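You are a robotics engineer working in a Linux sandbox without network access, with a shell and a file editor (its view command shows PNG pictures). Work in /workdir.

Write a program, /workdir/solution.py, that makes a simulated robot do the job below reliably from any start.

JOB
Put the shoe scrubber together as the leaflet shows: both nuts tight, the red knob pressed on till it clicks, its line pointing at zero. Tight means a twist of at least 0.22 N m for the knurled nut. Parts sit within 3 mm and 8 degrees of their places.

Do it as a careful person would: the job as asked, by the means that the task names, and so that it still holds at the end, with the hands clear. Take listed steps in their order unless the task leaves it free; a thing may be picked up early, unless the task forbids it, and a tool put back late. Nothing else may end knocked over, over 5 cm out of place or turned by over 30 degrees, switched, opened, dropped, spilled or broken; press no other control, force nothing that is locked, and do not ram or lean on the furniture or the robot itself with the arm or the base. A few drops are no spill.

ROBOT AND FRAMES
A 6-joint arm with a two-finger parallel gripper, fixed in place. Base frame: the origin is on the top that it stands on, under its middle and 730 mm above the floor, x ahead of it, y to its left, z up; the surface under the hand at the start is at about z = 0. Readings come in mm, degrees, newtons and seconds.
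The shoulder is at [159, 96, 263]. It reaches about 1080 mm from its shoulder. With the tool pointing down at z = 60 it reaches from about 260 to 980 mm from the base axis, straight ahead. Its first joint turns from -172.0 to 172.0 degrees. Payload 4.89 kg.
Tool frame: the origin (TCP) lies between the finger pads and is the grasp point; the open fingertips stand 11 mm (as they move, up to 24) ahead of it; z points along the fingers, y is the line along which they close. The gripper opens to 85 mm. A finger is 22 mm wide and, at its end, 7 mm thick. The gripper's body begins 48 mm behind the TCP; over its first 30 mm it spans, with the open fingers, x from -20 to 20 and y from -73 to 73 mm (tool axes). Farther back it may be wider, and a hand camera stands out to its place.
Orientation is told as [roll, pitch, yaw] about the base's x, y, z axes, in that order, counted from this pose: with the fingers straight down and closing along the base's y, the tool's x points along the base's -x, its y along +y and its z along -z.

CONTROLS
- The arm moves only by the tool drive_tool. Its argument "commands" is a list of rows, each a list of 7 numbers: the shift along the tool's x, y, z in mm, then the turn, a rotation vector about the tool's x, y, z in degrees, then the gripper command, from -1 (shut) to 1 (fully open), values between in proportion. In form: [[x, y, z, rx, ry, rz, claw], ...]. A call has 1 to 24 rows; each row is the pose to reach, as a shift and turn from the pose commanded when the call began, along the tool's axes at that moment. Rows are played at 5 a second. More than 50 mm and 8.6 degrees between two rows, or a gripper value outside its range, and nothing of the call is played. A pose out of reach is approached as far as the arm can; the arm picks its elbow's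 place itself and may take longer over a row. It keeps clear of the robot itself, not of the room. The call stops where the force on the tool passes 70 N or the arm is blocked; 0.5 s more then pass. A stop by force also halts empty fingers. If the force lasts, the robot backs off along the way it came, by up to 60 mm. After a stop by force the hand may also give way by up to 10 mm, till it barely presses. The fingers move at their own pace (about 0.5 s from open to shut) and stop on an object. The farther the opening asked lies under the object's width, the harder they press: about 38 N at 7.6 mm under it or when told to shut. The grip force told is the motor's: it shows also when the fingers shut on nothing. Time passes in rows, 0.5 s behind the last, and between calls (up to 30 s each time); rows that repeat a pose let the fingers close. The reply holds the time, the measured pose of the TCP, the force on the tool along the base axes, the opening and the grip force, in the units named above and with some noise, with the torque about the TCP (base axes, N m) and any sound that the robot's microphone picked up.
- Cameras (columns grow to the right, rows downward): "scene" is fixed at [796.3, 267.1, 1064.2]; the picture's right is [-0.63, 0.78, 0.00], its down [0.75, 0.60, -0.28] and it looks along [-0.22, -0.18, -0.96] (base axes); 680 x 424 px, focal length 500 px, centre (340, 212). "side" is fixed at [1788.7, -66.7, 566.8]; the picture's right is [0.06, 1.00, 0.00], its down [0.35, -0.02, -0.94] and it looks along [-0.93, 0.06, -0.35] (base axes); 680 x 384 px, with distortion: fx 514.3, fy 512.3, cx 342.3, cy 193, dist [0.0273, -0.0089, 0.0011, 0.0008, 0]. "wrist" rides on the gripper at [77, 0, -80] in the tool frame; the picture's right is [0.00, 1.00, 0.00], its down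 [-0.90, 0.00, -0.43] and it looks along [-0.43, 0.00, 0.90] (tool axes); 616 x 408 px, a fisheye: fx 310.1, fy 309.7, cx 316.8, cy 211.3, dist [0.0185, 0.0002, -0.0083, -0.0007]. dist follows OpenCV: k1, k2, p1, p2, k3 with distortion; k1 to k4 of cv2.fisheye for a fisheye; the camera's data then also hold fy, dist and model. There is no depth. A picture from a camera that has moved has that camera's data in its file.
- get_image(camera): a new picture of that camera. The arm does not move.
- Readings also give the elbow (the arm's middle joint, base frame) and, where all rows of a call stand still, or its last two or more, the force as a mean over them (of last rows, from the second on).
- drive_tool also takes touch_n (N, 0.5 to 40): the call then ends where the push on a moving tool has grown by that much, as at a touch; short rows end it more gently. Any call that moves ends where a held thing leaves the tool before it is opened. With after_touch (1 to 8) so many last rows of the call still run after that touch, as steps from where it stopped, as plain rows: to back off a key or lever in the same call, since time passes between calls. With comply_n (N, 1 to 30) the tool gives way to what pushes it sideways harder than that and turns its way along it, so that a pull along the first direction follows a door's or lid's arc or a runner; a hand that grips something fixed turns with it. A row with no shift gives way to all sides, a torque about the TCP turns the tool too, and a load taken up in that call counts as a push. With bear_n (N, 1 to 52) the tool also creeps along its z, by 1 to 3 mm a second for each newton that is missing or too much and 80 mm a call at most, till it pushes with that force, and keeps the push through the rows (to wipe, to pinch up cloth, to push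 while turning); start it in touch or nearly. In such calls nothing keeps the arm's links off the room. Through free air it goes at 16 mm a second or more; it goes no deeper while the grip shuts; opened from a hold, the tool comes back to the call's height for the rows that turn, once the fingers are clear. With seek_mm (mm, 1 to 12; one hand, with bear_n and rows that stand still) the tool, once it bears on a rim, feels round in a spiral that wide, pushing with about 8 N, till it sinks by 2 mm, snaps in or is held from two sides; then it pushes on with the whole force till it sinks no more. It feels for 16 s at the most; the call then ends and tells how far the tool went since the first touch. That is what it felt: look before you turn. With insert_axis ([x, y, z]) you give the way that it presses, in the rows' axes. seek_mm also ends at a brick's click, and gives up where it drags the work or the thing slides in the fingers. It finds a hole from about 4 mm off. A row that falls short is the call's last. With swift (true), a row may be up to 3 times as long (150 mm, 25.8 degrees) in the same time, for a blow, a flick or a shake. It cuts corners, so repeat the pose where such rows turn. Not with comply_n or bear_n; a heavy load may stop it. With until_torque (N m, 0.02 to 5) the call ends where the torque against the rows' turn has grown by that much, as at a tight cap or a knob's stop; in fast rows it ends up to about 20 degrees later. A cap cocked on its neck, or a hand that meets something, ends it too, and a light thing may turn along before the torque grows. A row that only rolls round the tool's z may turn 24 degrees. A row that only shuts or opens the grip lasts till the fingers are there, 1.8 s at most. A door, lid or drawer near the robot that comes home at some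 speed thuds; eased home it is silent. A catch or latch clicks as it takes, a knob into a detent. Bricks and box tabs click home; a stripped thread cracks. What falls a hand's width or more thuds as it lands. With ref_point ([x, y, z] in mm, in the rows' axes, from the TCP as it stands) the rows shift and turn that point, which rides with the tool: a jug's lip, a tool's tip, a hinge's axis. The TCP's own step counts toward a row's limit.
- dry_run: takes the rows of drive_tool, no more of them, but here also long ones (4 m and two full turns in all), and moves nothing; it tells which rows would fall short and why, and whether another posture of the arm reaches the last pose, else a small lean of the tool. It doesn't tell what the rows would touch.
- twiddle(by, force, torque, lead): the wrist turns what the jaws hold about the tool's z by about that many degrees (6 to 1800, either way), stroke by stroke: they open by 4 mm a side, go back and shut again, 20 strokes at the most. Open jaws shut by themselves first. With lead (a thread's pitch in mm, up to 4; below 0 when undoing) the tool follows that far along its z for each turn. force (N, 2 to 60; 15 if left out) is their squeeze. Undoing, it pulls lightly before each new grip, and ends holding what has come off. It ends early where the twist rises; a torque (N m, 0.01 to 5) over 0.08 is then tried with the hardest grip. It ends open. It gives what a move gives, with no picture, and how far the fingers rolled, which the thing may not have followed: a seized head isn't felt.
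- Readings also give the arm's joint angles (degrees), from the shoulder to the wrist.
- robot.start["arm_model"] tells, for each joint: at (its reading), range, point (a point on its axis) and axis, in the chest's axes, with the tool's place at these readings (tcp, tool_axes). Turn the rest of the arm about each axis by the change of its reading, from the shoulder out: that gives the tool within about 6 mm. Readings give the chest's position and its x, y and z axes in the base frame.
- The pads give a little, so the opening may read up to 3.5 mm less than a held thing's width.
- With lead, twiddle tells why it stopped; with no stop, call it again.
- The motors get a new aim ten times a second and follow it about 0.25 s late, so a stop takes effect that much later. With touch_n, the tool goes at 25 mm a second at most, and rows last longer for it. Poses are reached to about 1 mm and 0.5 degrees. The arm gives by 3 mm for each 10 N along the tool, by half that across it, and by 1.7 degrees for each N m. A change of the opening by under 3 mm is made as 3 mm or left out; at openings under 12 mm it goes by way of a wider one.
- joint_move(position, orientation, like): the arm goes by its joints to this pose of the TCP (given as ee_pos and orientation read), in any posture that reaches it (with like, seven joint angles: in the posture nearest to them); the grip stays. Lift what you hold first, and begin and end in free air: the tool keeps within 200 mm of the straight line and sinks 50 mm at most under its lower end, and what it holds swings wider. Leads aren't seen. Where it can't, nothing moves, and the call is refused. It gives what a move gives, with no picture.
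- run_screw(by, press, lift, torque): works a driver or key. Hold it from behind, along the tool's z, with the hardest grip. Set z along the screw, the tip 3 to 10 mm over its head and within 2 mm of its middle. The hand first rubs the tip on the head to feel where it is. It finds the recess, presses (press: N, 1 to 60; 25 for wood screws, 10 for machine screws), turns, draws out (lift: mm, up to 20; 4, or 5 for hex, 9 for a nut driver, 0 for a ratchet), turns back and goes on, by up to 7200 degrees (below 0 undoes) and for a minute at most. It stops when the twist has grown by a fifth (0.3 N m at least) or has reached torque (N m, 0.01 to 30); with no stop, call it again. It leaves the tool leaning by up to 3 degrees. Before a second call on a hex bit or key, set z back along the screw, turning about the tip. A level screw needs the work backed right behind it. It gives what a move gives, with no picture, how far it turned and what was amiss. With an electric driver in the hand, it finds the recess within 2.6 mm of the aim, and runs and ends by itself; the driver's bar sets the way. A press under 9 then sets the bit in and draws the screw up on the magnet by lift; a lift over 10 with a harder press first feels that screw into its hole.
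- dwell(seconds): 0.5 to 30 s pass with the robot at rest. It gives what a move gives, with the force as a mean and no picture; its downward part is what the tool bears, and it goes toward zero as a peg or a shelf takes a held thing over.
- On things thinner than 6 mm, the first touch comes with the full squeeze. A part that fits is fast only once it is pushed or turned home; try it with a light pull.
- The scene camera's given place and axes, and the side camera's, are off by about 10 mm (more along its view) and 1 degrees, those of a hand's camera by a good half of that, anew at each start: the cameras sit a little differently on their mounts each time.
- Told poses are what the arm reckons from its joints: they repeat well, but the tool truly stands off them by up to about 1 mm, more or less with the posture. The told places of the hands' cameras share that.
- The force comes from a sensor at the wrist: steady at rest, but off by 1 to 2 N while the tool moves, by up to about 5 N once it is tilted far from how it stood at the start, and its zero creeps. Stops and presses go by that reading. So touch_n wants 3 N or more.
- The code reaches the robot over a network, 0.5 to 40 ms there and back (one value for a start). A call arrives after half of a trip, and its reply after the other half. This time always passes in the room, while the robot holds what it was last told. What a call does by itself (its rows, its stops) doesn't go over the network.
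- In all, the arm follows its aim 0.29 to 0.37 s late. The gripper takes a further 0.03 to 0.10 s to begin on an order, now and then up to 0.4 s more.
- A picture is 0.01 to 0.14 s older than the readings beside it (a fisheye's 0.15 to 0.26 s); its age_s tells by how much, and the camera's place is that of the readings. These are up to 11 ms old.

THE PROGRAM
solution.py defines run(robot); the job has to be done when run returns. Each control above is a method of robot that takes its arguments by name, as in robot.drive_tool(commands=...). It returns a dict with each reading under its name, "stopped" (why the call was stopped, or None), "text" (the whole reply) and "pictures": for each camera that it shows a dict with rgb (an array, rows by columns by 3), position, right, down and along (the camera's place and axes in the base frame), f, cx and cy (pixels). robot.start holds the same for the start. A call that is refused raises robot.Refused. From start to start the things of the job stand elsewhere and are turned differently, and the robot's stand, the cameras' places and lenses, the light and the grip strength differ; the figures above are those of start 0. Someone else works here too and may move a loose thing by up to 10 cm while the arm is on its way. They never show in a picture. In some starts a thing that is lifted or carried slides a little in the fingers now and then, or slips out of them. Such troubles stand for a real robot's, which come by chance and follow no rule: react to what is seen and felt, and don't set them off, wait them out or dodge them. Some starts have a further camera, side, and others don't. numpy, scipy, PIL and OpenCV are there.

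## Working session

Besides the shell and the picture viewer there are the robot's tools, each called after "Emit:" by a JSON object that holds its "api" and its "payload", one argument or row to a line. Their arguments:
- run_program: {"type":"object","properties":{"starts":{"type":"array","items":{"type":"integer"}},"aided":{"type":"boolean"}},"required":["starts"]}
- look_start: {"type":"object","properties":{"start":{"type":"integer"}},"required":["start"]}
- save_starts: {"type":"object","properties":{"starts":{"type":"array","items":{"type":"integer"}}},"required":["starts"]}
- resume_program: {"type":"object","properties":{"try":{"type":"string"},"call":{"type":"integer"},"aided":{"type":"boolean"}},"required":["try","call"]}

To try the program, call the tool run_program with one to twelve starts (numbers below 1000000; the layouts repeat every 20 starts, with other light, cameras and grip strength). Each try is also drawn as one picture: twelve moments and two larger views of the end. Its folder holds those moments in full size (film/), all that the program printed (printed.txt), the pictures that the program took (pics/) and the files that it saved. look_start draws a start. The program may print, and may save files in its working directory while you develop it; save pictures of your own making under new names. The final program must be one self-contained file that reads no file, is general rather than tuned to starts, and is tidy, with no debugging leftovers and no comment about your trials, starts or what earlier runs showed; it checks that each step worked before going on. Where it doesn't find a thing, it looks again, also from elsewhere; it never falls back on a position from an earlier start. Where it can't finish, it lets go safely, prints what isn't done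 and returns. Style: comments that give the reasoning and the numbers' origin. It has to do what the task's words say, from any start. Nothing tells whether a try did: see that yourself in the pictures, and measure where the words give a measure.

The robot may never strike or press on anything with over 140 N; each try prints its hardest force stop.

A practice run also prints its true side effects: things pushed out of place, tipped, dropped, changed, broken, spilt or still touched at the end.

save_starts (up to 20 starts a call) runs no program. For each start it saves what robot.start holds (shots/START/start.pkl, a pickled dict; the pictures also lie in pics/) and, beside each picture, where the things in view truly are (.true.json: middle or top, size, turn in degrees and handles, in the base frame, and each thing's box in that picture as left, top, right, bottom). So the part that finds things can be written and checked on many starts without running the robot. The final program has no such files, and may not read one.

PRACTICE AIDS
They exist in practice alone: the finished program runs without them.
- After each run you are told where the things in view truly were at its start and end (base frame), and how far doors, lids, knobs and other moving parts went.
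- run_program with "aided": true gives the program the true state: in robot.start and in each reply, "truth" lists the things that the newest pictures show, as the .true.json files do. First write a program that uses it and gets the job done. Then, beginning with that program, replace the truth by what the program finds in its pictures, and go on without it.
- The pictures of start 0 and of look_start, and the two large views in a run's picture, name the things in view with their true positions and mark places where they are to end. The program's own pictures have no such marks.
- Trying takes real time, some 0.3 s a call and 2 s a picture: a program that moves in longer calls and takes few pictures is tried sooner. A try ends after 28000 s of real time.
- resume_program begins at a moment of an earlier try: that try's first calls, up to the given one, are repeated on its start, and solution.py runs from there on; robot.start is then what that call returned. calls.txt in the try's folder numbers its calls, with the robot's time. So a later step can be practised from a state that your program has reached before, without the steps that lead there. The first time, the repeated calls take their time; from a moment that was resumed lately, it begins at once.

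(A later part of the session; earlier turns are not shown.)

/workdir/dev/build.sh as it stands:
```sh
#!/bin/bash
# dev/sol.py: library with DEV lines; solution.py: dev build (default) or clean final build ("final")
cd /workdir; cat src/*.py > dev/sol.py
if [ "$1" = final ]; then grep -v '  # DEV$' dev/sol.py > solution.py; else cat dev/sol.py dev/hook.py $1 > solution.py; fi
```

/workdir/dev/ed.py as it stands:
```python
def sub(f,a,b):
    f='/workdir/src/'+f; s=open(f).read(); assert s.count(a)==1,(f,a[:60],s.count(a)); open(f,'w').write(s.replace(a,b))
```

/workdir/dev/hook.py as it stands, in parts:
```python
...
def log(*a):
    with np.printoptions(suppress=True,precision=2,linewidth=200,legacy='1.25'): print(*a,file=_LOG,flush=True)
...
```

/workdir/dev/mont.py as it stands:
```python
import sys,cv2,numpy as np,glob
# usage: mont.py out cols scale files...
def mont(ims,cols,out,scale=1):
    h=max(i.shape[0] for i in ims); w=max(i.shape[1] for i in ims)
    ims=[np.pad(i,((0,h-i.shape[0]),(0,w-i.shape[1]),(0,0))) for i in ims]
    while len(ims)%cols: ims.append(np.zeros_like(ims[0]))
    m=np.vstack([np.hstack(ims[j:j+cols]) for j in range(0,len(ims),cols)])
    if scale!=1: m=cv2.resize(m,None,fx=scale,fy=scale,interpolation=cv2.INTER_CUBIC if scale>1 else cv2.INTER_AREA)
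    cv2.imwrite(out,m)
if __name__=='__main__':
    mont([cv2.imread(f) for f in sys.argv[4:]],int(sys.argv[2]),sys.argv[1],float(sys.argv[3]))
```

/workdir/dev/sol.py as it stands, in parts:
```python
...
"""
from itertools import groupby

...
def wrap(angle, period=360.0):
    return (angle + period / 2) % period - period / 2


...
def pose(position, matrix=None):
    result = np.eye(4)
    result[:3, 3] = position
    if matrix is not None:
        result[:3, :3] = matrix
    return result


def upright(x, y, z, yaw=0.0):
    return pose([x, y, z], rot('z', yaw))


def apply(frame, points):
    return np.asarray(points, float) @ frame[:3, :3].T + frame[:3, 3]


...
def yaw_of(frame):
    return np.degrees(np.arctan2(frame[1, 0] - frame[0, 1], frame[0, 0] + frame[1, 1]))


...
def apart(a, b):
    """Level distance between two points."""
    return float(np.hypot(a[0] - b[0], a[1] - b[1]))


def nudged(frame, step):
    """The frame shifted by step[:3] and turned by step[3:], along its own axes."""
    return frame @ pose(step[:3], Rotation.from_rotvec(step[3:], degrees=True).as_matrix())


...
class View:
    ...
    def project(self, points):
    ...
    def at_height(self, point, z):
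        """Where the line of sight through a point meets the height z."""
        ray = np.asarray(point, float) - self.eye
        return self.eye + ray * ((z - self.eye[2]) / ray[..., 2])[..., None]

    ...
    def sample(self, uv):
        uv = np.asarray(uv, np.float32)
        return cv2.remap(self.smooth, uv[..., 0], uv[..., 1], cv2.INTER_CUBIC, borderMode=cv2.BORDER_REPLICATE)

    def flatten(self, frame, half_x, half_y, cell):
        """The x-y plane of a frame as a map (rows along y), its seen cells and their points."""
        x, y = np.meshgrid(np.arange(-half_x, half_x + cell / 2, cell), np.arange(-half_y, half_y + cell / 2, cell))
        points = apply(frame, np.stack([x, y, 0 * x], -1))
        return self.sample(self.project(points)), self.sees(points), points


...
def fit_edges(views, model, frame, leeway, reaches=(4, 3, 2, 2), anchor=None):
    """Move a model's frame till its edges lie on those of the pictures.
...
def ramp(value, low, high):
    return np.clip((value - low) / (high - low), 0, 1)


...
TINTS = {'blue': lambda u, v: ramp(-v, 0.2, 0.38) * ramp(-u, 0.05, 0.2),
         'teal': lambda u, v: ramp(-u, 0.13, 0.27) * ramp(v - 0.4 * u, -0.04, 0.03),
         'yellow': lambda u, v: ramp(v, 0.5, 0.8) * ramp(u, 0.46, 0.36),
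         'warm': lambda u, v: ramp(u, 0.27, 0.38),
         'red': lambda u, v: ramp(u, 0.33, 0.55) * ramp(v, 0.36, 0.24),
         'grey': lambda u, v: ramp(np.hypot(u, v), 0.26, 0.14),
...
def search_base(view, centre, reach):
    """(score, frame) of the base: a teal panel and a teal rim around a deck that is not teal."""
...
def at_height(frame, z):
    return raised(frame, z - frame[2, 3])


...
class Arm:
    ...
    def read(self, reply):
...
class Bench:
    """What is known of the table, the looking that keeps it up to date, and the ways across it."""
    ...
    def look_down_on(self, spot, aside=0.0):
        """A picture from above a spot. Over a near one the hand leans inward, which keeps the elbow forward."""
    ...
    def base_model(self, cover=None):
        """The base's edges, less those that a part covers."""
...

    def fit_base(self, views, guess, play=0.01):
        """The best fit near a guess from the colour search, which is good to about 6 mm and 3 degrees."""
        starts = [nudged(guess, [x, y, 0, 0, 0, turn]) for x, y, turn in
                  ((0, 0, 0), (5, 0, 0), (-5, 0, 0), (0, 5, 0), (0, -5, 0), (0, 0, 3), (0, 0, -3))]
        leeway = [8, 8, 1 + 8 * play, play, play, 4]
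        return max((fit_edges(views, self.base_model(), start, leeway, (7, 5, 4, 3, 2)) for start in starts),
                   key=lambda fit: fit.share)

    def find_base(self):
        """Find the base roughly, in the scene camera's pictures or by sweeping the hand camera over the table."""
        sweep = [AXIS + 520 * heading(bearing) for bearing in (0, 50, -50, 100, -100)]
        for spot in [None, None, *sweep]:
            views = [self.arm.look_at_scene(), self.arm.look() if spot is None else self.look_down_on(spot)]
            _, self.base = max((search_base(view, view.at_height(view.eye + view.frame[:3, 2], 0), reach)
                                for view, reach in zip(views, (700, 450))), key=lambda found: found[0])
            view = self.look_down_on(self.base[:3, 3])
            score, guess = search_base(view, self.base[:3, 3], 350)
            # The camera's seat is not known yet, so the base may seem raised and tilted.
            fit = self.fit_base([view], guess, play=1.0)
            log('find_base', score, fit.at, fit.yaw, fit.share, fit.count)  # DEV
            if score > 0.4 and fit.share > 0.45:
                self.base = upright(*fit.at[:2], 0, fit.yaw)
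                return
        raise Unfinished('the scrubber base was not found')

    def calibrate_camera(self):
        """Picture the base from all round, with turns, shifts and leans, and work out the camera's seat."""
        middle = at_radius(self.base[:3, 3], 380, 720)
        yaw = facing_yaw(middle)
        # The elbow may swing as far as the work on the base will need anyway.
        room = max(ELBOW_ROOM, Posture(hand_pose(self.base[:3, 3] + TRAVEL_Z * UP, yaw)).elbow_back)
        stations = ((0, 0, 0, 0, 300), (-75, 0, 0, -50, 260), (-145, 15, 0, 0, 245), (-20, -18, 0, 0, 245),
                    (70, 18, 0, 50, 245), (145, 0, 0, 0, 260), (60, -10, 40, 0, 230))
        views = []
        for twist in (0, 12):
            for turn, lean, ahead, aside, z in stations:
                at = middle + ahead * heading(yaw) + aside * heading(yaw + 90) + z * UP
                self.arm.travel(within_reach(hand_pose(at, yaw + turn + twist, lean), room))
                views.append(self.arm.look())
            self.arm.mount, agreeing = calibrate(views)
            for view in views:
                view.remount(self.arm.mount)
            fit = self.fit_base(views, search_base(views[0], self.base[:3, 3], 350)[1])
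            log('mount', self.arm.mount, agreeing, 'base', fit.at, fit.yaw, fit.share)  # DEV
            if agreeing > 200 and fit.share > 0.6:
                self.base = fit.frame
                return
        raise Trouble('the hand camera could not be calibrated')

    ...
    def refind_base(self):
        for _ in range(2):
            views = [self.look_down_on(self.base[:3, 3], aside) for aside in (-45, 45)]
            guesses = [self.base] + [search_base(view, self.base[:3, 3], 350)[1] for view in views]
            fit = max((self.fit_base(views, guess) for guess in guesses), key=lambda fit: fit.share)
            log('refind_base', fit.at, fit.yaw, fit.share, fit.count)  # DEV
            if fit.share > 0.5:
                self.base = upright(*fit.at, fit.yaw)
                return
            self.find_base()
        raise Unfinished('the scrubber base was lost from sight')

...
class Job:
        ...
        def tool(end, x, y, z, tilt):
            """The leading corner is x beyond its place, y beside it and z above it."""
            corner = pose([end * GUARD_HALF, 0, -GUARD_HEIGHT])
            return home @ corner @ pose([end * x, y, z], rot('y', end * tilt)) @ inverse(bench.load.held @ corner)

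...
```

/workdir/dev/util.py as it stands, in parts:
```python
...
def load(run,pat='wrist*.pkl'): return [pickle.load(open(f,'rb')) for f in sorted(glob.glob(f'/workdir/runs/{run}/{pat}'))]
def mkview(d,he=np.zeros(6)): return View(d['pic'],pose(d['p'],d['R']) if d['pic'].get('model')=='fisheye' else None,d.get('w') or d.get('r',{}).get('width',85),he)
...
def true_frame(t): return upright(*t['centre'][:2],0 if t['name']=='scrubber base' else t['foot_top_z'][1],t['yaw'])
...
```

```bash
cd /workdir/dev; cat > t172.py <<'E'
from util import *
ims=[]
for f in ('024_start172/wrist002','024_start172/scene000','023_start132/wrist002','023_start132/scene000'):
    d=pickle.load(open(f'/workdir/runs/{f}.pkl','rb')); v=mkview(d)
    im=cv2.resize(v.rgb[...,::-1],(680,440)); ims.append(im)
cv2.imwrite('/workdir/tmp/a.png',np.vstack([np.hstack(ims[:2]),np.hstack(ims[2:])]))
E
python t172.py; cd ..; grep find_base runs/0[12]*/log.txt | grep -v 024_start172 | awk -F'find_base ' '{split($2,a," "); print substr(a[1],1,4), $1}' | sort -n | head -30
```

```text
[ runs/018_start35/log.txt:re
[ runs/018_start35/log.txt:re
[ runs/019_start102/log.txt:re
[ runs/019_start102/log.txt:re
[ runs/019_start102/log.txt:re
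[ runs/019_start102/log.txt:re
[ runs/019_start107/log.txt:re
[ runs/019_start107/log.txt:re
[ runs/019_start107/log.txt:re
[ runs/019_start107/log.txt:re
[ runs/024_start162/log.txt:re
[ runs/024_start162/log.txt:re
[ runs/024_start162/log.txt:re
[ runs/024_start162/log.txt:re
[ runs/024_start162/log.txt:re
[ runs/024_start162/log.txt:re
[ runs/024_start162/log.txt:re
[ runs/024_start162/log.txt:re
[ runs/024_start167/log.txt:re
[329 runs/018_start38/log.txt:re
[336 runs/019_start109/log.txt:re
[336 runs/019_start109/log.txt:re
[336 runs/019_start109/log.txt:re
[336 runs/020_start129/log.txt:re
[336 runs/020_start129/log.txt:re
[348 runs/023_start118/log.txt:re
[348 runs/023_start118/log.txt:re
[348 runs/023_start118/log.txt:re
[348 runs/023_start118/log.txt:re
[348 runs/023_start118/log.txt:re
```

View /workdir/tmp/a.png

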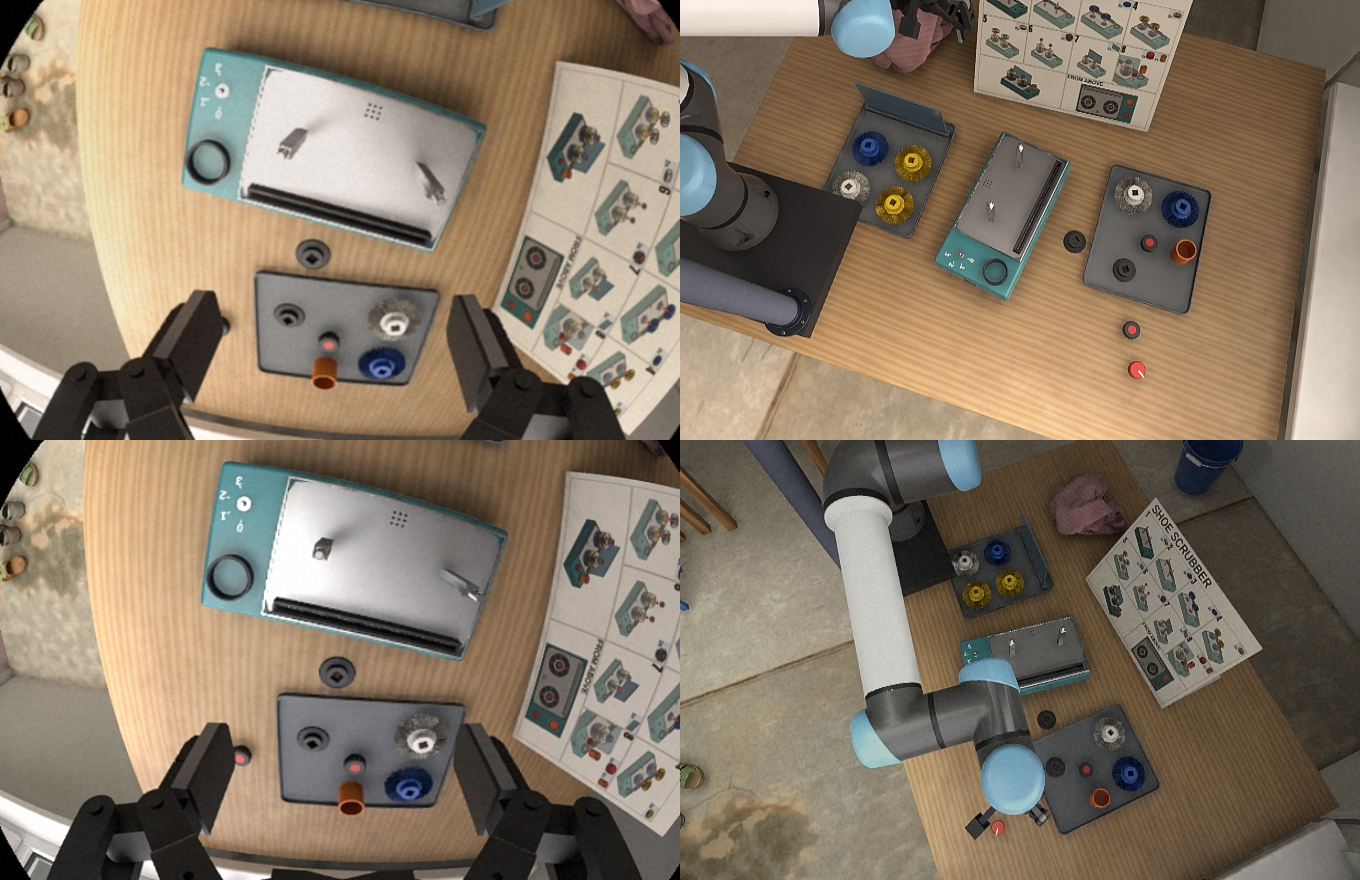

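```bash
cd /workdir/dev; cat > cast.py <<'E'
from util import *
import os
rows=[]
for run in sorted(glob.glob('/workdir/runs/0[12]*_start*')):
    run=os.path.basename(run)
    try: L=open(f'/workdir/runs/{run}/log.txt').read().split('\n')
    except: continue
    last=None
    for l in L:
        if 'PIC wrist' in l: last=int(l.split('wrist')[1])
        if l.startswith('find_base'): break
    else: continue
    f=f'/workdir/runs/{run}/wrist{last:03d}.pkl'
    if not os.path.exists(f): continue
    d=pickle.load(open(f,'rb'))
    if not d['truth']: continue
    v=mkview(d); B=[t for t in d['truth'] if t['name']=='scrubber base']
    if not B: continue
    B=true_frame(B[0])
    def uv(frame,hx,hy):
        rgb,seen,_=v.flatten(frame,hx,hy,2); c=np.log(np.maximum(rgb,0)+8)
        return np.median(c[...,0]-c[...,1]),np.median(c[...,1]-c[...,2]),np.median(rgb[...,1])
    teal=uv(B@pose([124,0,57]),25,12); deck=uv(B@pose([-35,10,58]),40,25)
    # finger pads
    sc=l.split()[1][:4]
    px=v.project(apply(v.tool,[[[11,s*(42.5+4),z] for z in np.linspace(-20,5,10)] for s in (-1,1)]))
    c=np.log(v.sample(px)+8); fu=np.median(c[...,0]-c[...,1]); fv=np.median(c[...,1]-c[...,2])
    rows.append((run,sc,teal,deck,(fu,fv,np.median(v.sample(px)))))
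for r in sorted(rows,key=lambda r:-r[2][0]): print(r[0],r[1],np.array(r[2]),np.array(r[3]),np.array(r[4]))
E
python cast.py | awk 'NR<=14 || NR%4==0'; ls ../runs | wc -l; du -sh ../runs
```

```text
024_start172 0.31 [ -0.19   0.01 182.06] [  0.03   0.02 225.39] [ 0.14  0.12 65.62]
023_start132 0.47 [ -0.26  -0.03 162.2 ] [  0.02  -0.   179.48] [ 0.09  0.06 25.04]
020_start134 0.49 [ -0.27  -0.09 184.1 ] [ -0.03  -0.06 203.83] [ 0.07  0.04 38.23]
020_start137 0.40 [ -0.27  -0.11 162.69] [ -0.02  -0.08 176.05] [ 0.04  0.02 52.03]
023_start133 0.58 [ -0.27  -0.07 183.31] [ -0.03  -0.04 185.26] [ 0.03  0.02 54.44]
024_start161 0.54 [ -0.29  -0.04 244.73] [ -0.01  -0.   216.95] [ -0.     0.   154.38]
023_start141 0.53 [ -0.3   -0.03 142.69] [  0.02   0.01 139.46] [ 0.05 -0.   78.09]
018_start21 0.51 [ -0.31  -0.09 180.74] [  0.    -0.05 176.68] [ 0.05 -0.01 45.02]
017_start21 0.51 [ -0.31  -0.09 180.69] [  0.    -0.05 176.78] [ 0.05 -0.01 40.78]
020_start126 0.60 [ -0.38  -0.06 146.85] [ -0.01  -0.02 165.59] [  0.03   0.03 110.45]
019_start106 0.59 [ -0.39  -0.1  174.92] [ -0.03  -0.05 185.89] [  0.     0.04 136.63]
023_start120 0.57 [ -0.39  -0.1  170.65] [ -0.03  -0.05 167.77] [-0.02 -0.05 80.35]
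020_start120 0.58 [ -0.4   -0.1  171.31] [ -0.03  -0.05 168.52] [-0.02 -0.06 82.18]
019_start108 0.52 [ -0.41  -0.1  133.47] [  0.    -0.05 134.59] [ -0.01  -0.07 113.57]
020_start124 0.54 [ -0.43  -0.04 150.95] [  0.03   0.01 172.88] [  0.06  -0.   109.7 ]
019_start110 0.61 [ -0.51  -0.09 148.23] [  0.     0.01 248.43] [ 0.07 -0.01 43.71]
023_start130 0.60 [ -0.53  -0.1  123.87] [ -0.    -0.   253.97] [ 0.08  0.04 66.47]
023_start147 0.53 [ -0.54  -0.06 142.61] [ -0.02  -0.01 236.24] [ 0.05  0.05 75.64]
018_start38 0.57 [ -0.56  -0.06 121.71] [  0.01  -0.   187.98] [ -0.    -0.01 109.49]
024_start163 0.61 [ -0.58  -0.08 119.99] [  0.    -0.02 201.08] [  0.01  -0.01 105.6 ]
019_start107 0.63 [ -0.59  -0.05 140.85] [ -0.01  -0.   254.79] [ 0.03  0.08 78.64]
64
6.0G	../runs
```

```bash
cd /workdir/dev; ./build.sh; cat > tb.py <<'E'
from util import *
import sol,os
variants={'old':sol.TINTS['teal'],'soft':lambda u, v: ramp(-u, 0.08, 0.2) * ramp(v - 0.4 * u, -0.04, 0.03)}
def test(v,centre,reach,T):
    out=[]
    for n,f in variants.items():
        sol.TINTS['teal']=f
        s,fr=search_base(v,centre,reach)
        out.append((round(s,2),round(apart(fr[:3,3],T['centre'])),round(wrap(yaw_of(fr)-T['yaw']))))
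    return out
for run in sorted(glob.glob('/workdir/runs/02[034]_start*')):
    L=open(run+'/log.txt').read().split('\n'); last=None
    for l in L:
        if 'PIC wrist' in l: last=int(l.split('wrist')[1])
        if l.startswith('find_base'): break
    o=[]
    for f,reach in ((f'{run}/wrist{last:03d}.pkl',350),(f'{run}/scene000.pkl',700)):
        if not os.path.exists(f): continue
        d=pickle.load(open(f,'rb')); v=mkview(d); B=[t for t in d['truth'] if t['name']=='scrubber base']
        if not B: continue
        o.append(test(v,B[0]['centre'] if reach==350 else v.at_height(v.eye+v.frame[:3,2],0),reach,B[0]))
    print(os.path.basename(run),o,flush=True)
E
python tb.py
```

```text
020_start120 [[(0.59, 5, 1), (0.63, 5, 1)], [(0.72, 15, 1), (0.79, 15, 1)]]
020_start124 [[(0.54, 0, 2), (0.6, 0, 2)], [(0.62, 14, -2), (0.7, 14, -2)]]
020_start126 [[(0.59, 5, 2), (0.65, 5, 2)], [(0.66, 24, 2), (0.72, 24, 2)]]
020_start129 [[(0.63, 0, 0), (0.7, 0, 0)], [(0.15, 24, -4), (0.21, 503, -28)]]
020_start130 [[(0.59, 0, 1), (0.62, 0, 1)], [(0.59, 21, 1), (0.6, 21, 1)]]
020_start131 [[(0.59, 5, -2), (0.64, 5, -2)], [(0.72, 10, -2), (0.78, 10, -2)]]Traceback (most recent call last):
  File "/workdir/dev/tb.py", line 17, in <module>
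    for f,reach in ((f'{run}/wrist{last:03d}.pkl',350),(f'{run}/scene000.pkl',700)):
                                  ^^^^^^^^^^
TypeError: unsupported format string passed to NoneType.__format__
```

```bash
cd /workdir; for s in 166 167; do echo == $s; cat runs/024_start$s/printed.txt | head -20; grep -n "TROUBLE\|INJECT\|inject" runs/024_start$s/log.txt | head -20; done; cat dev/inject.py
```

```text
== 166
Attempt 1: the part slipped out of the fingers.
Attempt 2: the part slipped out of the fingers.
Attempt 1: the part slipped out of the fingers.
Stopped, as no soap cup was found. Not done: soap cup.
58:INJECT drop knurled nut [395.9 417.3 235.5] [((178.0, 687.0, 11.0), 0), ((224.0, 384.0, 15.0), 180)]
59:TROUBLE the part slipped out of the fingers
109:TROUBLE the part slipped out of the fingers
196:INJECT drop soap cup [290.7 548.8 243.3] [((234.0, 605.0, 21.0), 90)]
197:TROUBLE the part slipped out of the fingers
== 167
Attempt 1: the part slipped out of the fingers.
Attempt 2: the part slipped out of the fingers.
Stopped, as no splash guard was found. Not done: splash guard, speed knob.
49:TROUBLE the part slipped out of the fingers
83:INJECT drop splash guard [ 404.  -354.3  342.2] [((412.0, -361.0, 67.0), 81)]
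84:TROUBLE the part slipped out of the fingers
# fault injection (dev only): PLAN[start] = {part name: fault}; nuts are not screwed down
import os
START=int(os.getcwd().split('start')[-1])
ALL=('seal collar','blue brush disc','knurled nut','splash guard','speed knob','soap cup')
PLANS=[{k:'lift' for k in ALL},
       {'seal collar':'stick','blue brush disc':'stick','knurled nut':'base','splash guard':'base','speed knob':'back','soap cup':'back'},
       {'seal collar':'base','blue brush disc':'back','knurled nut':'back','splash guard':'back','speed knob':'hover','soap cup':'hover'},
       {'seal collar':'hover','blue brush disc':'hover','knurled nut':'hover','splash guard':'hover'},
       {'seal collar':'carry','blue brush disc':'carry'},
       {'knurled nut':'carry','soap cup':'carry'},
       {'speed knob':'carry','splash guard':'carry'}]
PLAN=dict(PLANS[START%7])
_leaflet=leaflet
def leaflet():
    seats=[s for s in _leaflet() if s.kind.name in PLAN and s.spindle in (None,START%2)]
    for s in seats:
        if s.kind is NUT: s.home=s.release
        if s.kind is BLUE and 'seal collar' not in PLAN: s.home-=14
    return seats
Job.screw_down=lambda self,seat,top: None
def _where(job,kind,tag):
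    job.arm.robot.get_image(camera='scene'); a=job.arm.robot.true(kind.name); job.arm.robot.get_image(camera='wrist'); a+=job.arm.robot.true(kind.name)
    log('INJECT',tag,kind.name,job.arm.at,sorted({(tuple(t['centre']),t['tilt']) for t in a}))
def _drop(job,kind):
    arm=job.arm; r=arm.robot
    r.drive_tool(commands=[[0,0,0,0,0,0,(kind.width+8)/42.5-1]]*4); reply=r.drive_tool(commands=[[0,0,0,0,0,0,-1]]*4)
    _where(job,kind,'drop'); arm.read(reply)
def _is(kind,fault):
    if PLAN.get(kind.name)==fault: del PLAN[kind.name]; return True
_carry,_feed,_feed_guard,_over=Job.carry,Job.feed,Job.feed_guard,Job.over_last_grip
def over(self):
    kind=self.bench.load.kind
    if _is(kind,'lift'): self.arm.move(raised(self.arm.tool,25),step=12,hold=2); _drop(self,kind)
    return _over(self)
def carry(self,seat):
    kind,bench=seat.kind,self.bench
    if _is(kind,'carry'):
        way=route([self.arm.tool,*bench.way_to(within_reach(self.tool_for(self.best_place(seat,bench.load.held)[1],NUT_TOP+20+kind.height+(40 if kind is GUARD else 0))))],40)
        self.arm.move(*way[:len(way)*(2+START//7%2)//4],hold=1); _drop(self,kind)
    if _is(kind,'base'): log('INJECT base'); bench.base=bench.base@upright(35,-30,0,9)
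    if _is(kind,'back'): log('INJECT back'); _carry(self,seat); seat.carries=2; raise Trouble('injected')
    place=_carry(self,seat)
    if _is(kind,'hover'): _drop(self,kind)
    if _is(kind,'stick'):
        self.arm.move(self.tool_for(place@upright(0,0,0,30),seat.caught-6),step=3,touch_n=8); self.let_go(); _where(self,kind,'stick'); raise Trouble('injected')
    return place
Job.carry,Job.over_last_grip=carry,over
_assemble=Job.assemble
def assemble(self):
    if 'splash guard' in PLAN: return _assemble(self)
    self.rise(); self.persist(self.prepare)
    while self.to_do:
        seat=self.to_do[0]; self.persist(self.attempt,seat); self.to_do.pop(0)
        if seat.kind.square_hole: self.bench.stacks[seat.spindle]=seat.home
Job.assemble=assemble
```

```bash
cd /workdir; sed -n 95,112p runs/024_start166/log.txt | cut -c1-220; echo; sed -n 28,86p runs/024_start167/log.txt | cut -c1-220
```

```text
measure [177.27 686.31  21.17] -0.0 0.79 tilted 1.7 0.81 newest 0.83 ERR [-0.7 -0.7 -0.8] yaw 0 tilt 0
  #61 dry every row is in reach
grip knurled nut 0 75 0
  #62 drive 10  t 96.6 [176.6, 686.4, 69.7] [0.3, 0.0, 75.2] F [-0.08, -0.15, 0.42] Tz -0.02 w 56.0 0.0 j 69.1 43.2 -6.0  
  #63 PIC wrist027
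measure [177.15 686.52  21.64] 0.0 0.85 tilted 0.7 0.85 newest 0.87 ERR [-0.8 -0.5 -0.4] yaw 0 tilt 0
  #64 drive 7 {'touch_n': 10} t 98.8 [177.1, 686.8, 37.1] [-0.1, 0.2, 75.2] F [0.0, -0.2, 1.1] Tz 0.0 w 56.0 0.0 j 69.3 46.3 -5.8  
  #65 drive 4  t 100.5 [177.1, 686.8, 37.1] [-0.2, 0.2, 75.2] F [-0.09, -0.18, 1.3] Tz 0.0 w 33.6 42.2 j 69.3 46.3 -5.8  
  #66 PIC wrist028
gripped [-0.92  0.22 -0.    0.    0.    0.  ] 0.94 ERR [-0.8 -0.3 -0.4] yaw 0 tilt 0
  #67 drive 8  t 102.8 [177.2, 686.0, 86.2] [0.2, 0.0, 74.8] F [-0.12, -0.14, 0.37] Tz -0.02 w 33.6 42.3 j 69.2 41.7 -5.7  
  #68 PIC wrist029
held [ 0.28  0.16 -0.41 -0.16 -0.02  0.  ] 0.98 0.98 ERR [-0.5  0.2 -0.7] yaw 0 tilt 1
  #69 drive 20  t 104.4 [177.0, 685.8, 195.7] [0.1, -0.3, 74.8] F [0.6, -0.4, 0.4] Tz -0.02 w 0.0 34.1 j 69.2 33.3 -5.7 STOP stopped in row 5: the held thing left the tool; the commanded pose is now the measured one 
TROUBLE the part slipped out of the fingers
  #70 drive 4  t 106.1 [177.0, 685.8, 195.8] [0.1, -0.3, 74.8] F [0.67, -0.18, 0.36] Tz -0.02 w 15.9 0.2 j 69.2 33.3 -5.7  
  #71 drive 12  t 109.6 [219.2, 669.4, 329.8] [-0.1, -0.1, 69.2] F [0.35, -0.62, 0.22] Tz -0.01 w 85.3 0.1 j 65.4 26.4 -3.8  
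  #72 PIC wrist030

  seen yellow brush disc 0.99 [ 247.42 -210.69] fit [ 247.09 -209.33   30.46] 0.86 ERR [0.1 0.7 0.5] yaw 0 tilt 0
  seen yellow brush disc 0.99 [ 347.42 -198.19] fit [ 347.93 -197.54   29.07] 0.88 ERR [-0.1  0.5 -0.9] yaw -1 tilt 0
  seen white brush disc 0.99 [ 234.92 -105.69] fit [ 234.37 -104.12   29.26] 0.84 ERR [-0.6  0.9 -0.7] yaw -1 tilt 0
  seen guard 0.92 fit [ 432.29 -134.28  114.86] 0.91 ERR [-0.7 -0.3  0.9] yaw -0 tilt 0
  seen guard 0.47 fit [ -36.88 -114.07  114.05] 0.12 ERR [-4.699e+02  1.990e+01  1.000e-01] yaw -9 tilt 0
  #25 dry every row is in reach
grip splash guard 3 276.8557372949047 0
  #26 dry every row is in reach
  #27 drive 14  t 47.5 [480.1, -109.1, 224.3] [-0.1, 0.4, -83.5] F [1.39, 0.18, 0.02] Tz 0.01 w 85.2 0.0 j -32.7 -1.4 50.8  
  #28 PIC wrist013
measure [ 433.77 -134.14  112.37] 96.7 0.82 tilted 3.1 0.89 newest 0.77 ERR [ 0.8 -0.1 -1.6] yaw -0 tilt 0
  #29 dry every row is in reach
grip splash guard 3 276.71557179269223 0
  #30 drive 9  t 50.6 [431.3, -114.8, 158.5] [0.0, -0.1, -83.0] F [1.01, 0.41, 0.08] Tz -0.01 w 26.4 0.1 j -37.3 -0.2 45.7  
  #31 PIC wrist014
measure [ 433.53 -134.64  111.17] 96.7 0.89 tilted 1.5 0.9 newest 0.95 ERR [ 0.5 -0.6 -2.8] yaw -0 tilt 0
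  #32 drive 10 {'touch_n': 10} t 53.5 [431.3, -114.8, 110.7] [-0.1, -0.1, -83.5] F [1.1, 0.2, -0.1] Tz 0.01 w 26.4 0.0 j -37.3 7.6 46.2  
  #33 drive 4  t 55.2 [431.3, -114.7, 110.8] [-0.1, -0.1, -83.5] F [1.19, 0.19, 0.34] Tz 0.01 w 3.9 42.0 j -37.3 7.6 46.2  
  #34 PIC wrist015
gripped [-0.02 -0.17 -0.   -0.    0.   -0.29] 0.83 ERR [-0.3 -0.6 -2.8] yaw -1 tilt 0
  #35 drive 8  t 56.9 [431.0, -114.7, 160.1] [0.1, -0.2, -83.0] F [0.78, 0.51, 0.53] Tz -0.01 w 0.0 33.2 j -37.3 -0.6 45.7 STOP stopped in row 7: the held thing left the tool; the commanded pose is now the measured one 
TROUBLE the part slipped out of the fingers
  #36 drive 4  t 58.6 [431.0, -114.7, 160.3] [0.0, -0.2, -83.0] F [1.16, 0.57, 0.11] Tz 0.0 w 15.9 0.0 j -37.3 -0.6 45.7  
  #37 drive 18  t 63.6 [403.9, -150.2, 330.1] [-0.2, 23.9, -37.5] F [-0.46, -0.19, 0.27] Tz -0.08 w 85.2 0.1 j -42.9 -2.7 -4.9  
  #38 PIC wrist016
  #39 drive 10  t 66.5 [458.1, -78.7, 330.1] [0.5, 16.2, -37.3] F [0.08, 0.76, 0.28] Tz -0.04 w 85.2 0.0 j -31.7 -3.9 5.3  
  #40 PIC wrist017
  seen blue brush disc 1.0 [336.  -92.2] fit [335.5  -92.43  28.86] 0.88 ERR [-0.5  0.6 -1.1] yaw 0 tilt 0
  seen yellow brush disc 0.89 [ 348.5 -197.2] fit [ 347.96 -197.4    30.  ] 0.85 ERR [-0.   0.6  0. ] yaw -0 tilt 0
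  seen yellow brush disc 0.64 [ 251.  -207.2] fit [ 247.22 -209.28   30.58] 0.88 ERR [0.2 0.7 0.6] yaw -2 tilt 0
  seen white brush disc 1.0 [ 233.5 -107.2] fit [ 234.73 -104.34   29.92] 0.87 ERR [-0.3  0.7 -0.1] yaw 0 tilt 0
  seen guard 0.87 fit [ 433.48 -134.87  113.88] 0.88 ERR [-0.5  0.1 -0.1] yaw 0 tilt 0
  #41 dry every row is in reach
grip splash guard 3 276.4172831659238 0
  #42 dry every row is in reach
  #43 drive 14  t 71.9 [480.6, -110.1, 223.5] [-0.1, -0.5, -83.4] F [1.42, 1.07, 0.03] Tz 0.0 w 85.2 0.0 j -32.4 -1.3 51.0  
  #44 PIC wrist018
measure [ 433.82 -135.11  112.54] 96.4 0.8 tilted 2.4 0.84 newest 0.79 ERR [-0.2 -0.1 -1.5] yaw 0 tilt 0
  #45 dry every row is in reach
grip splash guard 3 276.4376231586762 0
  #46 drive 9  t 75.0 [431.7, -115.3, 159.4] [0.1, 0.2, -83.4] F [1.74, -0.15, -0.05] Tz 0.02 w 26.4 0.1 j -37.5 -0.3 45.9  
  #47 PIC wrist019
measure [ 433.85 -135.31  112.41] 96.5 0.87 tilted 1.1 0.9 newest 0.95 ERR [-0.2 -0.3 -1.6] yaw 0 tilt 0
  #48 drive 10 {'touch_n': 10} t 77.9 [431.7, -115.2, 111.6] [0.0, 0.2, -83.9] F [0.4, 0.3, 0.9] Tz 0.0 w 26.4 0.0 j -37.5 7.5 46.4  
  #49 drive 4  t 79.6 [431.6, -115.1, 111.6] [-0.1, 0.2, -83.8] F [0.29, -0.12, 1.19] Tz 0.02 w 3.9 41.9 j -37.4 7.5 46.4  
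  #50 PIC wrist020
gripped [-0.13 -0.28 -0.   -0.    0.   -0.31] 0.83 ERR [ 0.1 -0.4 -1.6] yaw 0 tilt 0
  #51 drive 8  t 82.0 [431.7, -115.3, 161.2] [0.1, -0.1, -83.4] F [0.84, 0.83, -1.4] Tz -0.01 w 3.9 42.5 j -37.3 -0.6 46.1  
  #52 PIC wrist021
held [ 0.31  0.03  0.    0.   -0.    0.08] 0.96 0.96 ERR [ 0.3 -0.3 -1.9] yaw -0 tilt 0
  #53 drive 16  t 86.3 [404.0, -354.3, 342.2] [-0.1, 0.2, -88.6] F [1.0, 0.5, -0.6] Tz 0.01 w 3.9 42.6 j -61.6 -0.3 27.0  
  #54 drive 4  t 88.0 [404.0, -354.3, 342.2] [-0.1, 0.2, -88.7] F [1.21, 0.29, 0.06] Tz 0.01 w 12.0 0.0 j -61.6 -0.3 27.1  {'heard': 'thud'}
  #55 drive 4  t 89.8 [404.0, -354.3, 342.2] [-0.1, 0.2, -88.7] F [1.2, 0.28, 0.15] Tz 0.01 w 0.0 37.2 j -61.6 -0.3 27.1  
  #56 PIC scene022
  #57 PIC wrist023
INJECT drop splash guard [ 404.  -354.3  342.2] [((412.0, -361.0, 67.0), 81)]
TROUBLE the part slipped out of the fingers
  #58 drive 4  t 91.6 [404.0, -354.3, 342.2] [-0.1, 0.2, -88.7] F [1.17, 0.27, 0.17] Tz 0.01 w 15.9 0.1 j -61.6 -0.2 27.1  
  #59 drive 4  t 93.2 [404.0, -354.3, 342.2] [-0.1, 0.2, -88.7] F [1.2, 0.32, 0.13] Tz 0.01 w 15.9 0.1 j -61.6 -0.2 27.1  
```

```bash
cd /workdir/dev; sed -i "s/    o=\[\]/    o=[]\n    if last is None: continue/" tb.py; python tb.py | tail -n +7
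```

```text
020_start134 [[(0.49, 5, 0), (0.55, 5, 0)], [(0.77, 16, 0), (0.82, 16, 0)]]
020_start137 [[(0.41, 5, 0), (0.46, 5, 0)], [(0.5, 23, 0), (0.58, 23, 0)]]
023_start118 [[(0.62, 7, 0), (0.68, 7, 0)], [(0.61, 11, 0), (0.67, 11, 0)]]
023_start120 [[(0.58, 5, 1), (0.63, 5, 1)], [(0.72, 15, 1), (0.79, 15, 1)]]
023_start130 [[(0.6, 7, 1), (0.64, 7, 1)], [(0.6, 21, 1), (0.61, 21, 1)]]
023_start132 [[(0.47, 5, 1), (0.59, 5, 1)], [(0.42, 14, -3), (0.43, 14, -3)]]
023_start133 [[(0.57, 5, -2), (0.64, 5, -2)], [(0.29, 158, -2), (0.34, 160, -2)]]
023_start136 [[(0.63, 7, 2), (0.68, 7, 2)], [(0.68, 20, 2), (0.72, 17, 2)]]
023_start141 [[(0.52, 0, -2), (0.61, 0, -2)], [(0.75, 4, -2), (0.82, 4, -2)]]
023_start143 [[(0.61, 7, 0), (0.67, 7, 0)], [(0.72, 13, 0), (0.81, 13, 0)]]
023_start145 [[(0.61, 7, -1), (0.64, 5, -1)], [(0.66, 23, -1), (0.74, 23, -1)]]
023_start147 [[(0.53, 5, 0), (0.58, 5, 0)], [(0.73, 32, 0), (0.76, 32, 0)]]
024_start161 [[(0.55, 0, -2), (0.68, 0, -2)], [(0.68, 17, -2), (0.72, 17, -2)]]
024_start162 [[(0.58, 7, -1), (0.63, 7, -1)], [(0.57, 14, -1), (0.64, 14, -1)]]
024_start163 [[(0.63, 0, 0), (0.67, 0, 0)], [(0.71, 13, 0), (0.82, 13, 0)]]
024_start164 [[(0.54, 7, 2), (0.58, 7, -2)], [(0.65, 16, 2), (0.7, 16, 2)]]
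024_start165 [[(0.59, 11, -1), (0.62, 11, -1)], [(0.75, 19, -1), (0.82, 19, -1)]]
024_start166 [[(0.58, 5, -2), (0.64, 5, -2)], [(0.68, 7, 2), (0.72, 7, 2)]]
024_start167 [[(0.58, 5, 0), (0.63, 5, 0)], [(0.77, 36, 0), (0.82, 36, 0)]]
024_start172 [[(0.32, 5, 1), (0.47, 5, 1)], [(0.67, 23, 1), (0.71, 23, 1)]]
```

```bash
cd /workdir/dev; cat > e1.py <<'E'
from ed import sub
sub('g_bench.py','''    def fit_base(self, views, guess, play=0.01):
        """The best fit near a guess from the colour search, which is good to about 6 mm and 3 degrees."""
        starts = [nudged(guess, [x, y, 0, 0, 0, turn]) for x, y, turn in
                  ((0, 0, 0), (5, 0, 0), (-5, 0, 0), (0, 5, 0), (0, -5, 0), (0, 0, 3), (0, 0, -3))]
''','''    def fit_base(self, views, play=0.01):
        """The best fit near its last place, or near one from the colour search, which is good to 6 mm and 3 degrees."""
        guesses = [self.base] + [search_base(view, self.base[:3, 3], 350)[1] for view in views[:2]]
        starts = [nudged(guess, [x, y, 0, 0, 0, turn]) for guess in guesses for x, y, turn in
                  ((0, 0, 0), (5, 0, 0), (-5, 0, 0), (0, 5, 0), (0, -5, 0), (0, 0, 3), (0, 0, -3))]
''')
sub('g_bench.py','''        for spot in [None, None, *sweep]:
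''','''        # Glare can wash out the teal, so each round looks from a little aside of the last.
        for spot, aside in zip([None, None, None, *sweep], cycle((0, 90, -90))):
''')
sub('g_bench.py','''            view = self.look_down_on(self.base[:3, 3])
            score, guess = search_base(view, self.base[:3, 3], 350)
            # The camera's seat is not known yet, so the base may seem raised and tilted.
            fit = self.fit_base([view], guess, play=1.0)
            log('find_base', score, fit.at, fit.yaw, fit.share, fit.count)  # DEV
            if score > 0.4 and fit.share > 0.45:
''','''            # The camera's seat is not known yet, so the base may seem raised and tilted.
            fit = self.fit_base([self.look_down_on(self.base[:3, 3], aside)], play=1.0)
            log('find_base', fit.at, fit.yaw, fit.share, fit.count)  # DEV
            if fit.share > 0.5 and fit.count > 60:
''')
sub('g_bench.py','''            fit = self.fit_base(views, search_base(views[0], self.base[:3, 3], 350)[1])
''','''            fit = self.fit_base(views)
''')
sub('g_bench.py','''            views = [self.look_down_on(self.base[:3, 3], aside) for aside in (-45, 45)]
            guesses = [self.base] + [search_base(view, self.base[:3, 3], 350)[1] for view in views]
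            fit = max((self.fit_base(views, guess) for guess in guesses), key=lambda fit: fit.share)
''','''            fit = self.fit_base([self.look_down_on(self.base[:3, 3], aside) for aside in (-45, 45)])
''')
sub('a_head.py','from itertools import groupby','from itertools import cycle, groupby')
E
python e1.py; ./build.sh
cat > tb2.py <<'E'
# share of the base model at wrong places
from util import *
import sol,os
rng=np.random.default_rng(0); worst=[]
for run in sorted(glob.glob('/workdir/runs/02[34]_start*'))[::2]:
    for f in sorted(glob.glob(run+'/wrist*.pkl'))[1:16:5]:
        d=pickle.load(open(f,'rb')); v=mkview(d)
        if v.eye[2]<300: continue
        B=[t for t in d['truth'] if t['name']=='scrubber base']
        b=Bench(None)
        for k in range(25):
            g=upright(*(v.tool[:2,3]+rng.uniform(-300,300,2)),0,rng.uniform(0,360))
            fit=fit_edges([v],b.base_model(),g,[8,8,9,1,1,4],(7,5,4,3,2))
            if B and apart(fit.at,B[0]['centre'])<25: continue
            worst.append((round(fit.share,2),fit.count))
print(len(worst),sorted([w for w in worst if w[1]>60])[-10:],sorted(worst)[-5:])
E
python tb2.py; grep -c "left the tool" ../runs/*/log.txt | grep -v ":0"; grep -h "TINTS\|'teal'" ../src/*.py
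```

```text
272 [(0.24, 275), (0.25, 119), (0.25, 217), (0.25, 275), (0.26, 89), (0.26, 95), (0.26, 187), (0.26, 211), (0.27, 259), (0.3, 275)] [(0.3, 275), (0.32, 19), (0.32, 25), (0.32, 31), (0.33, 24)]
../runs/024_start166/log.txt:1
../runs/024_start167/log.txt:1
TINTS = {'blue': lambda u, v: ramp(-v, 0.2, 0.38) * ramp(-u, 0.05, 0.2),
         'teal': lambda u, v: ramp(-u, 0.13, 0.27) * ramp(v - 0.4 * u, -0.04, 0.03),
        values = (red + green + blue) / 3 if tint == 'light' else TINTS[tint](red - green, green - blue)
    teal, seen = chart.layer('teal', PANEL_Z)
        foreign = np.maximum(chart.layer('teal', z)[0], chart.layer('blue', z)[0])
```

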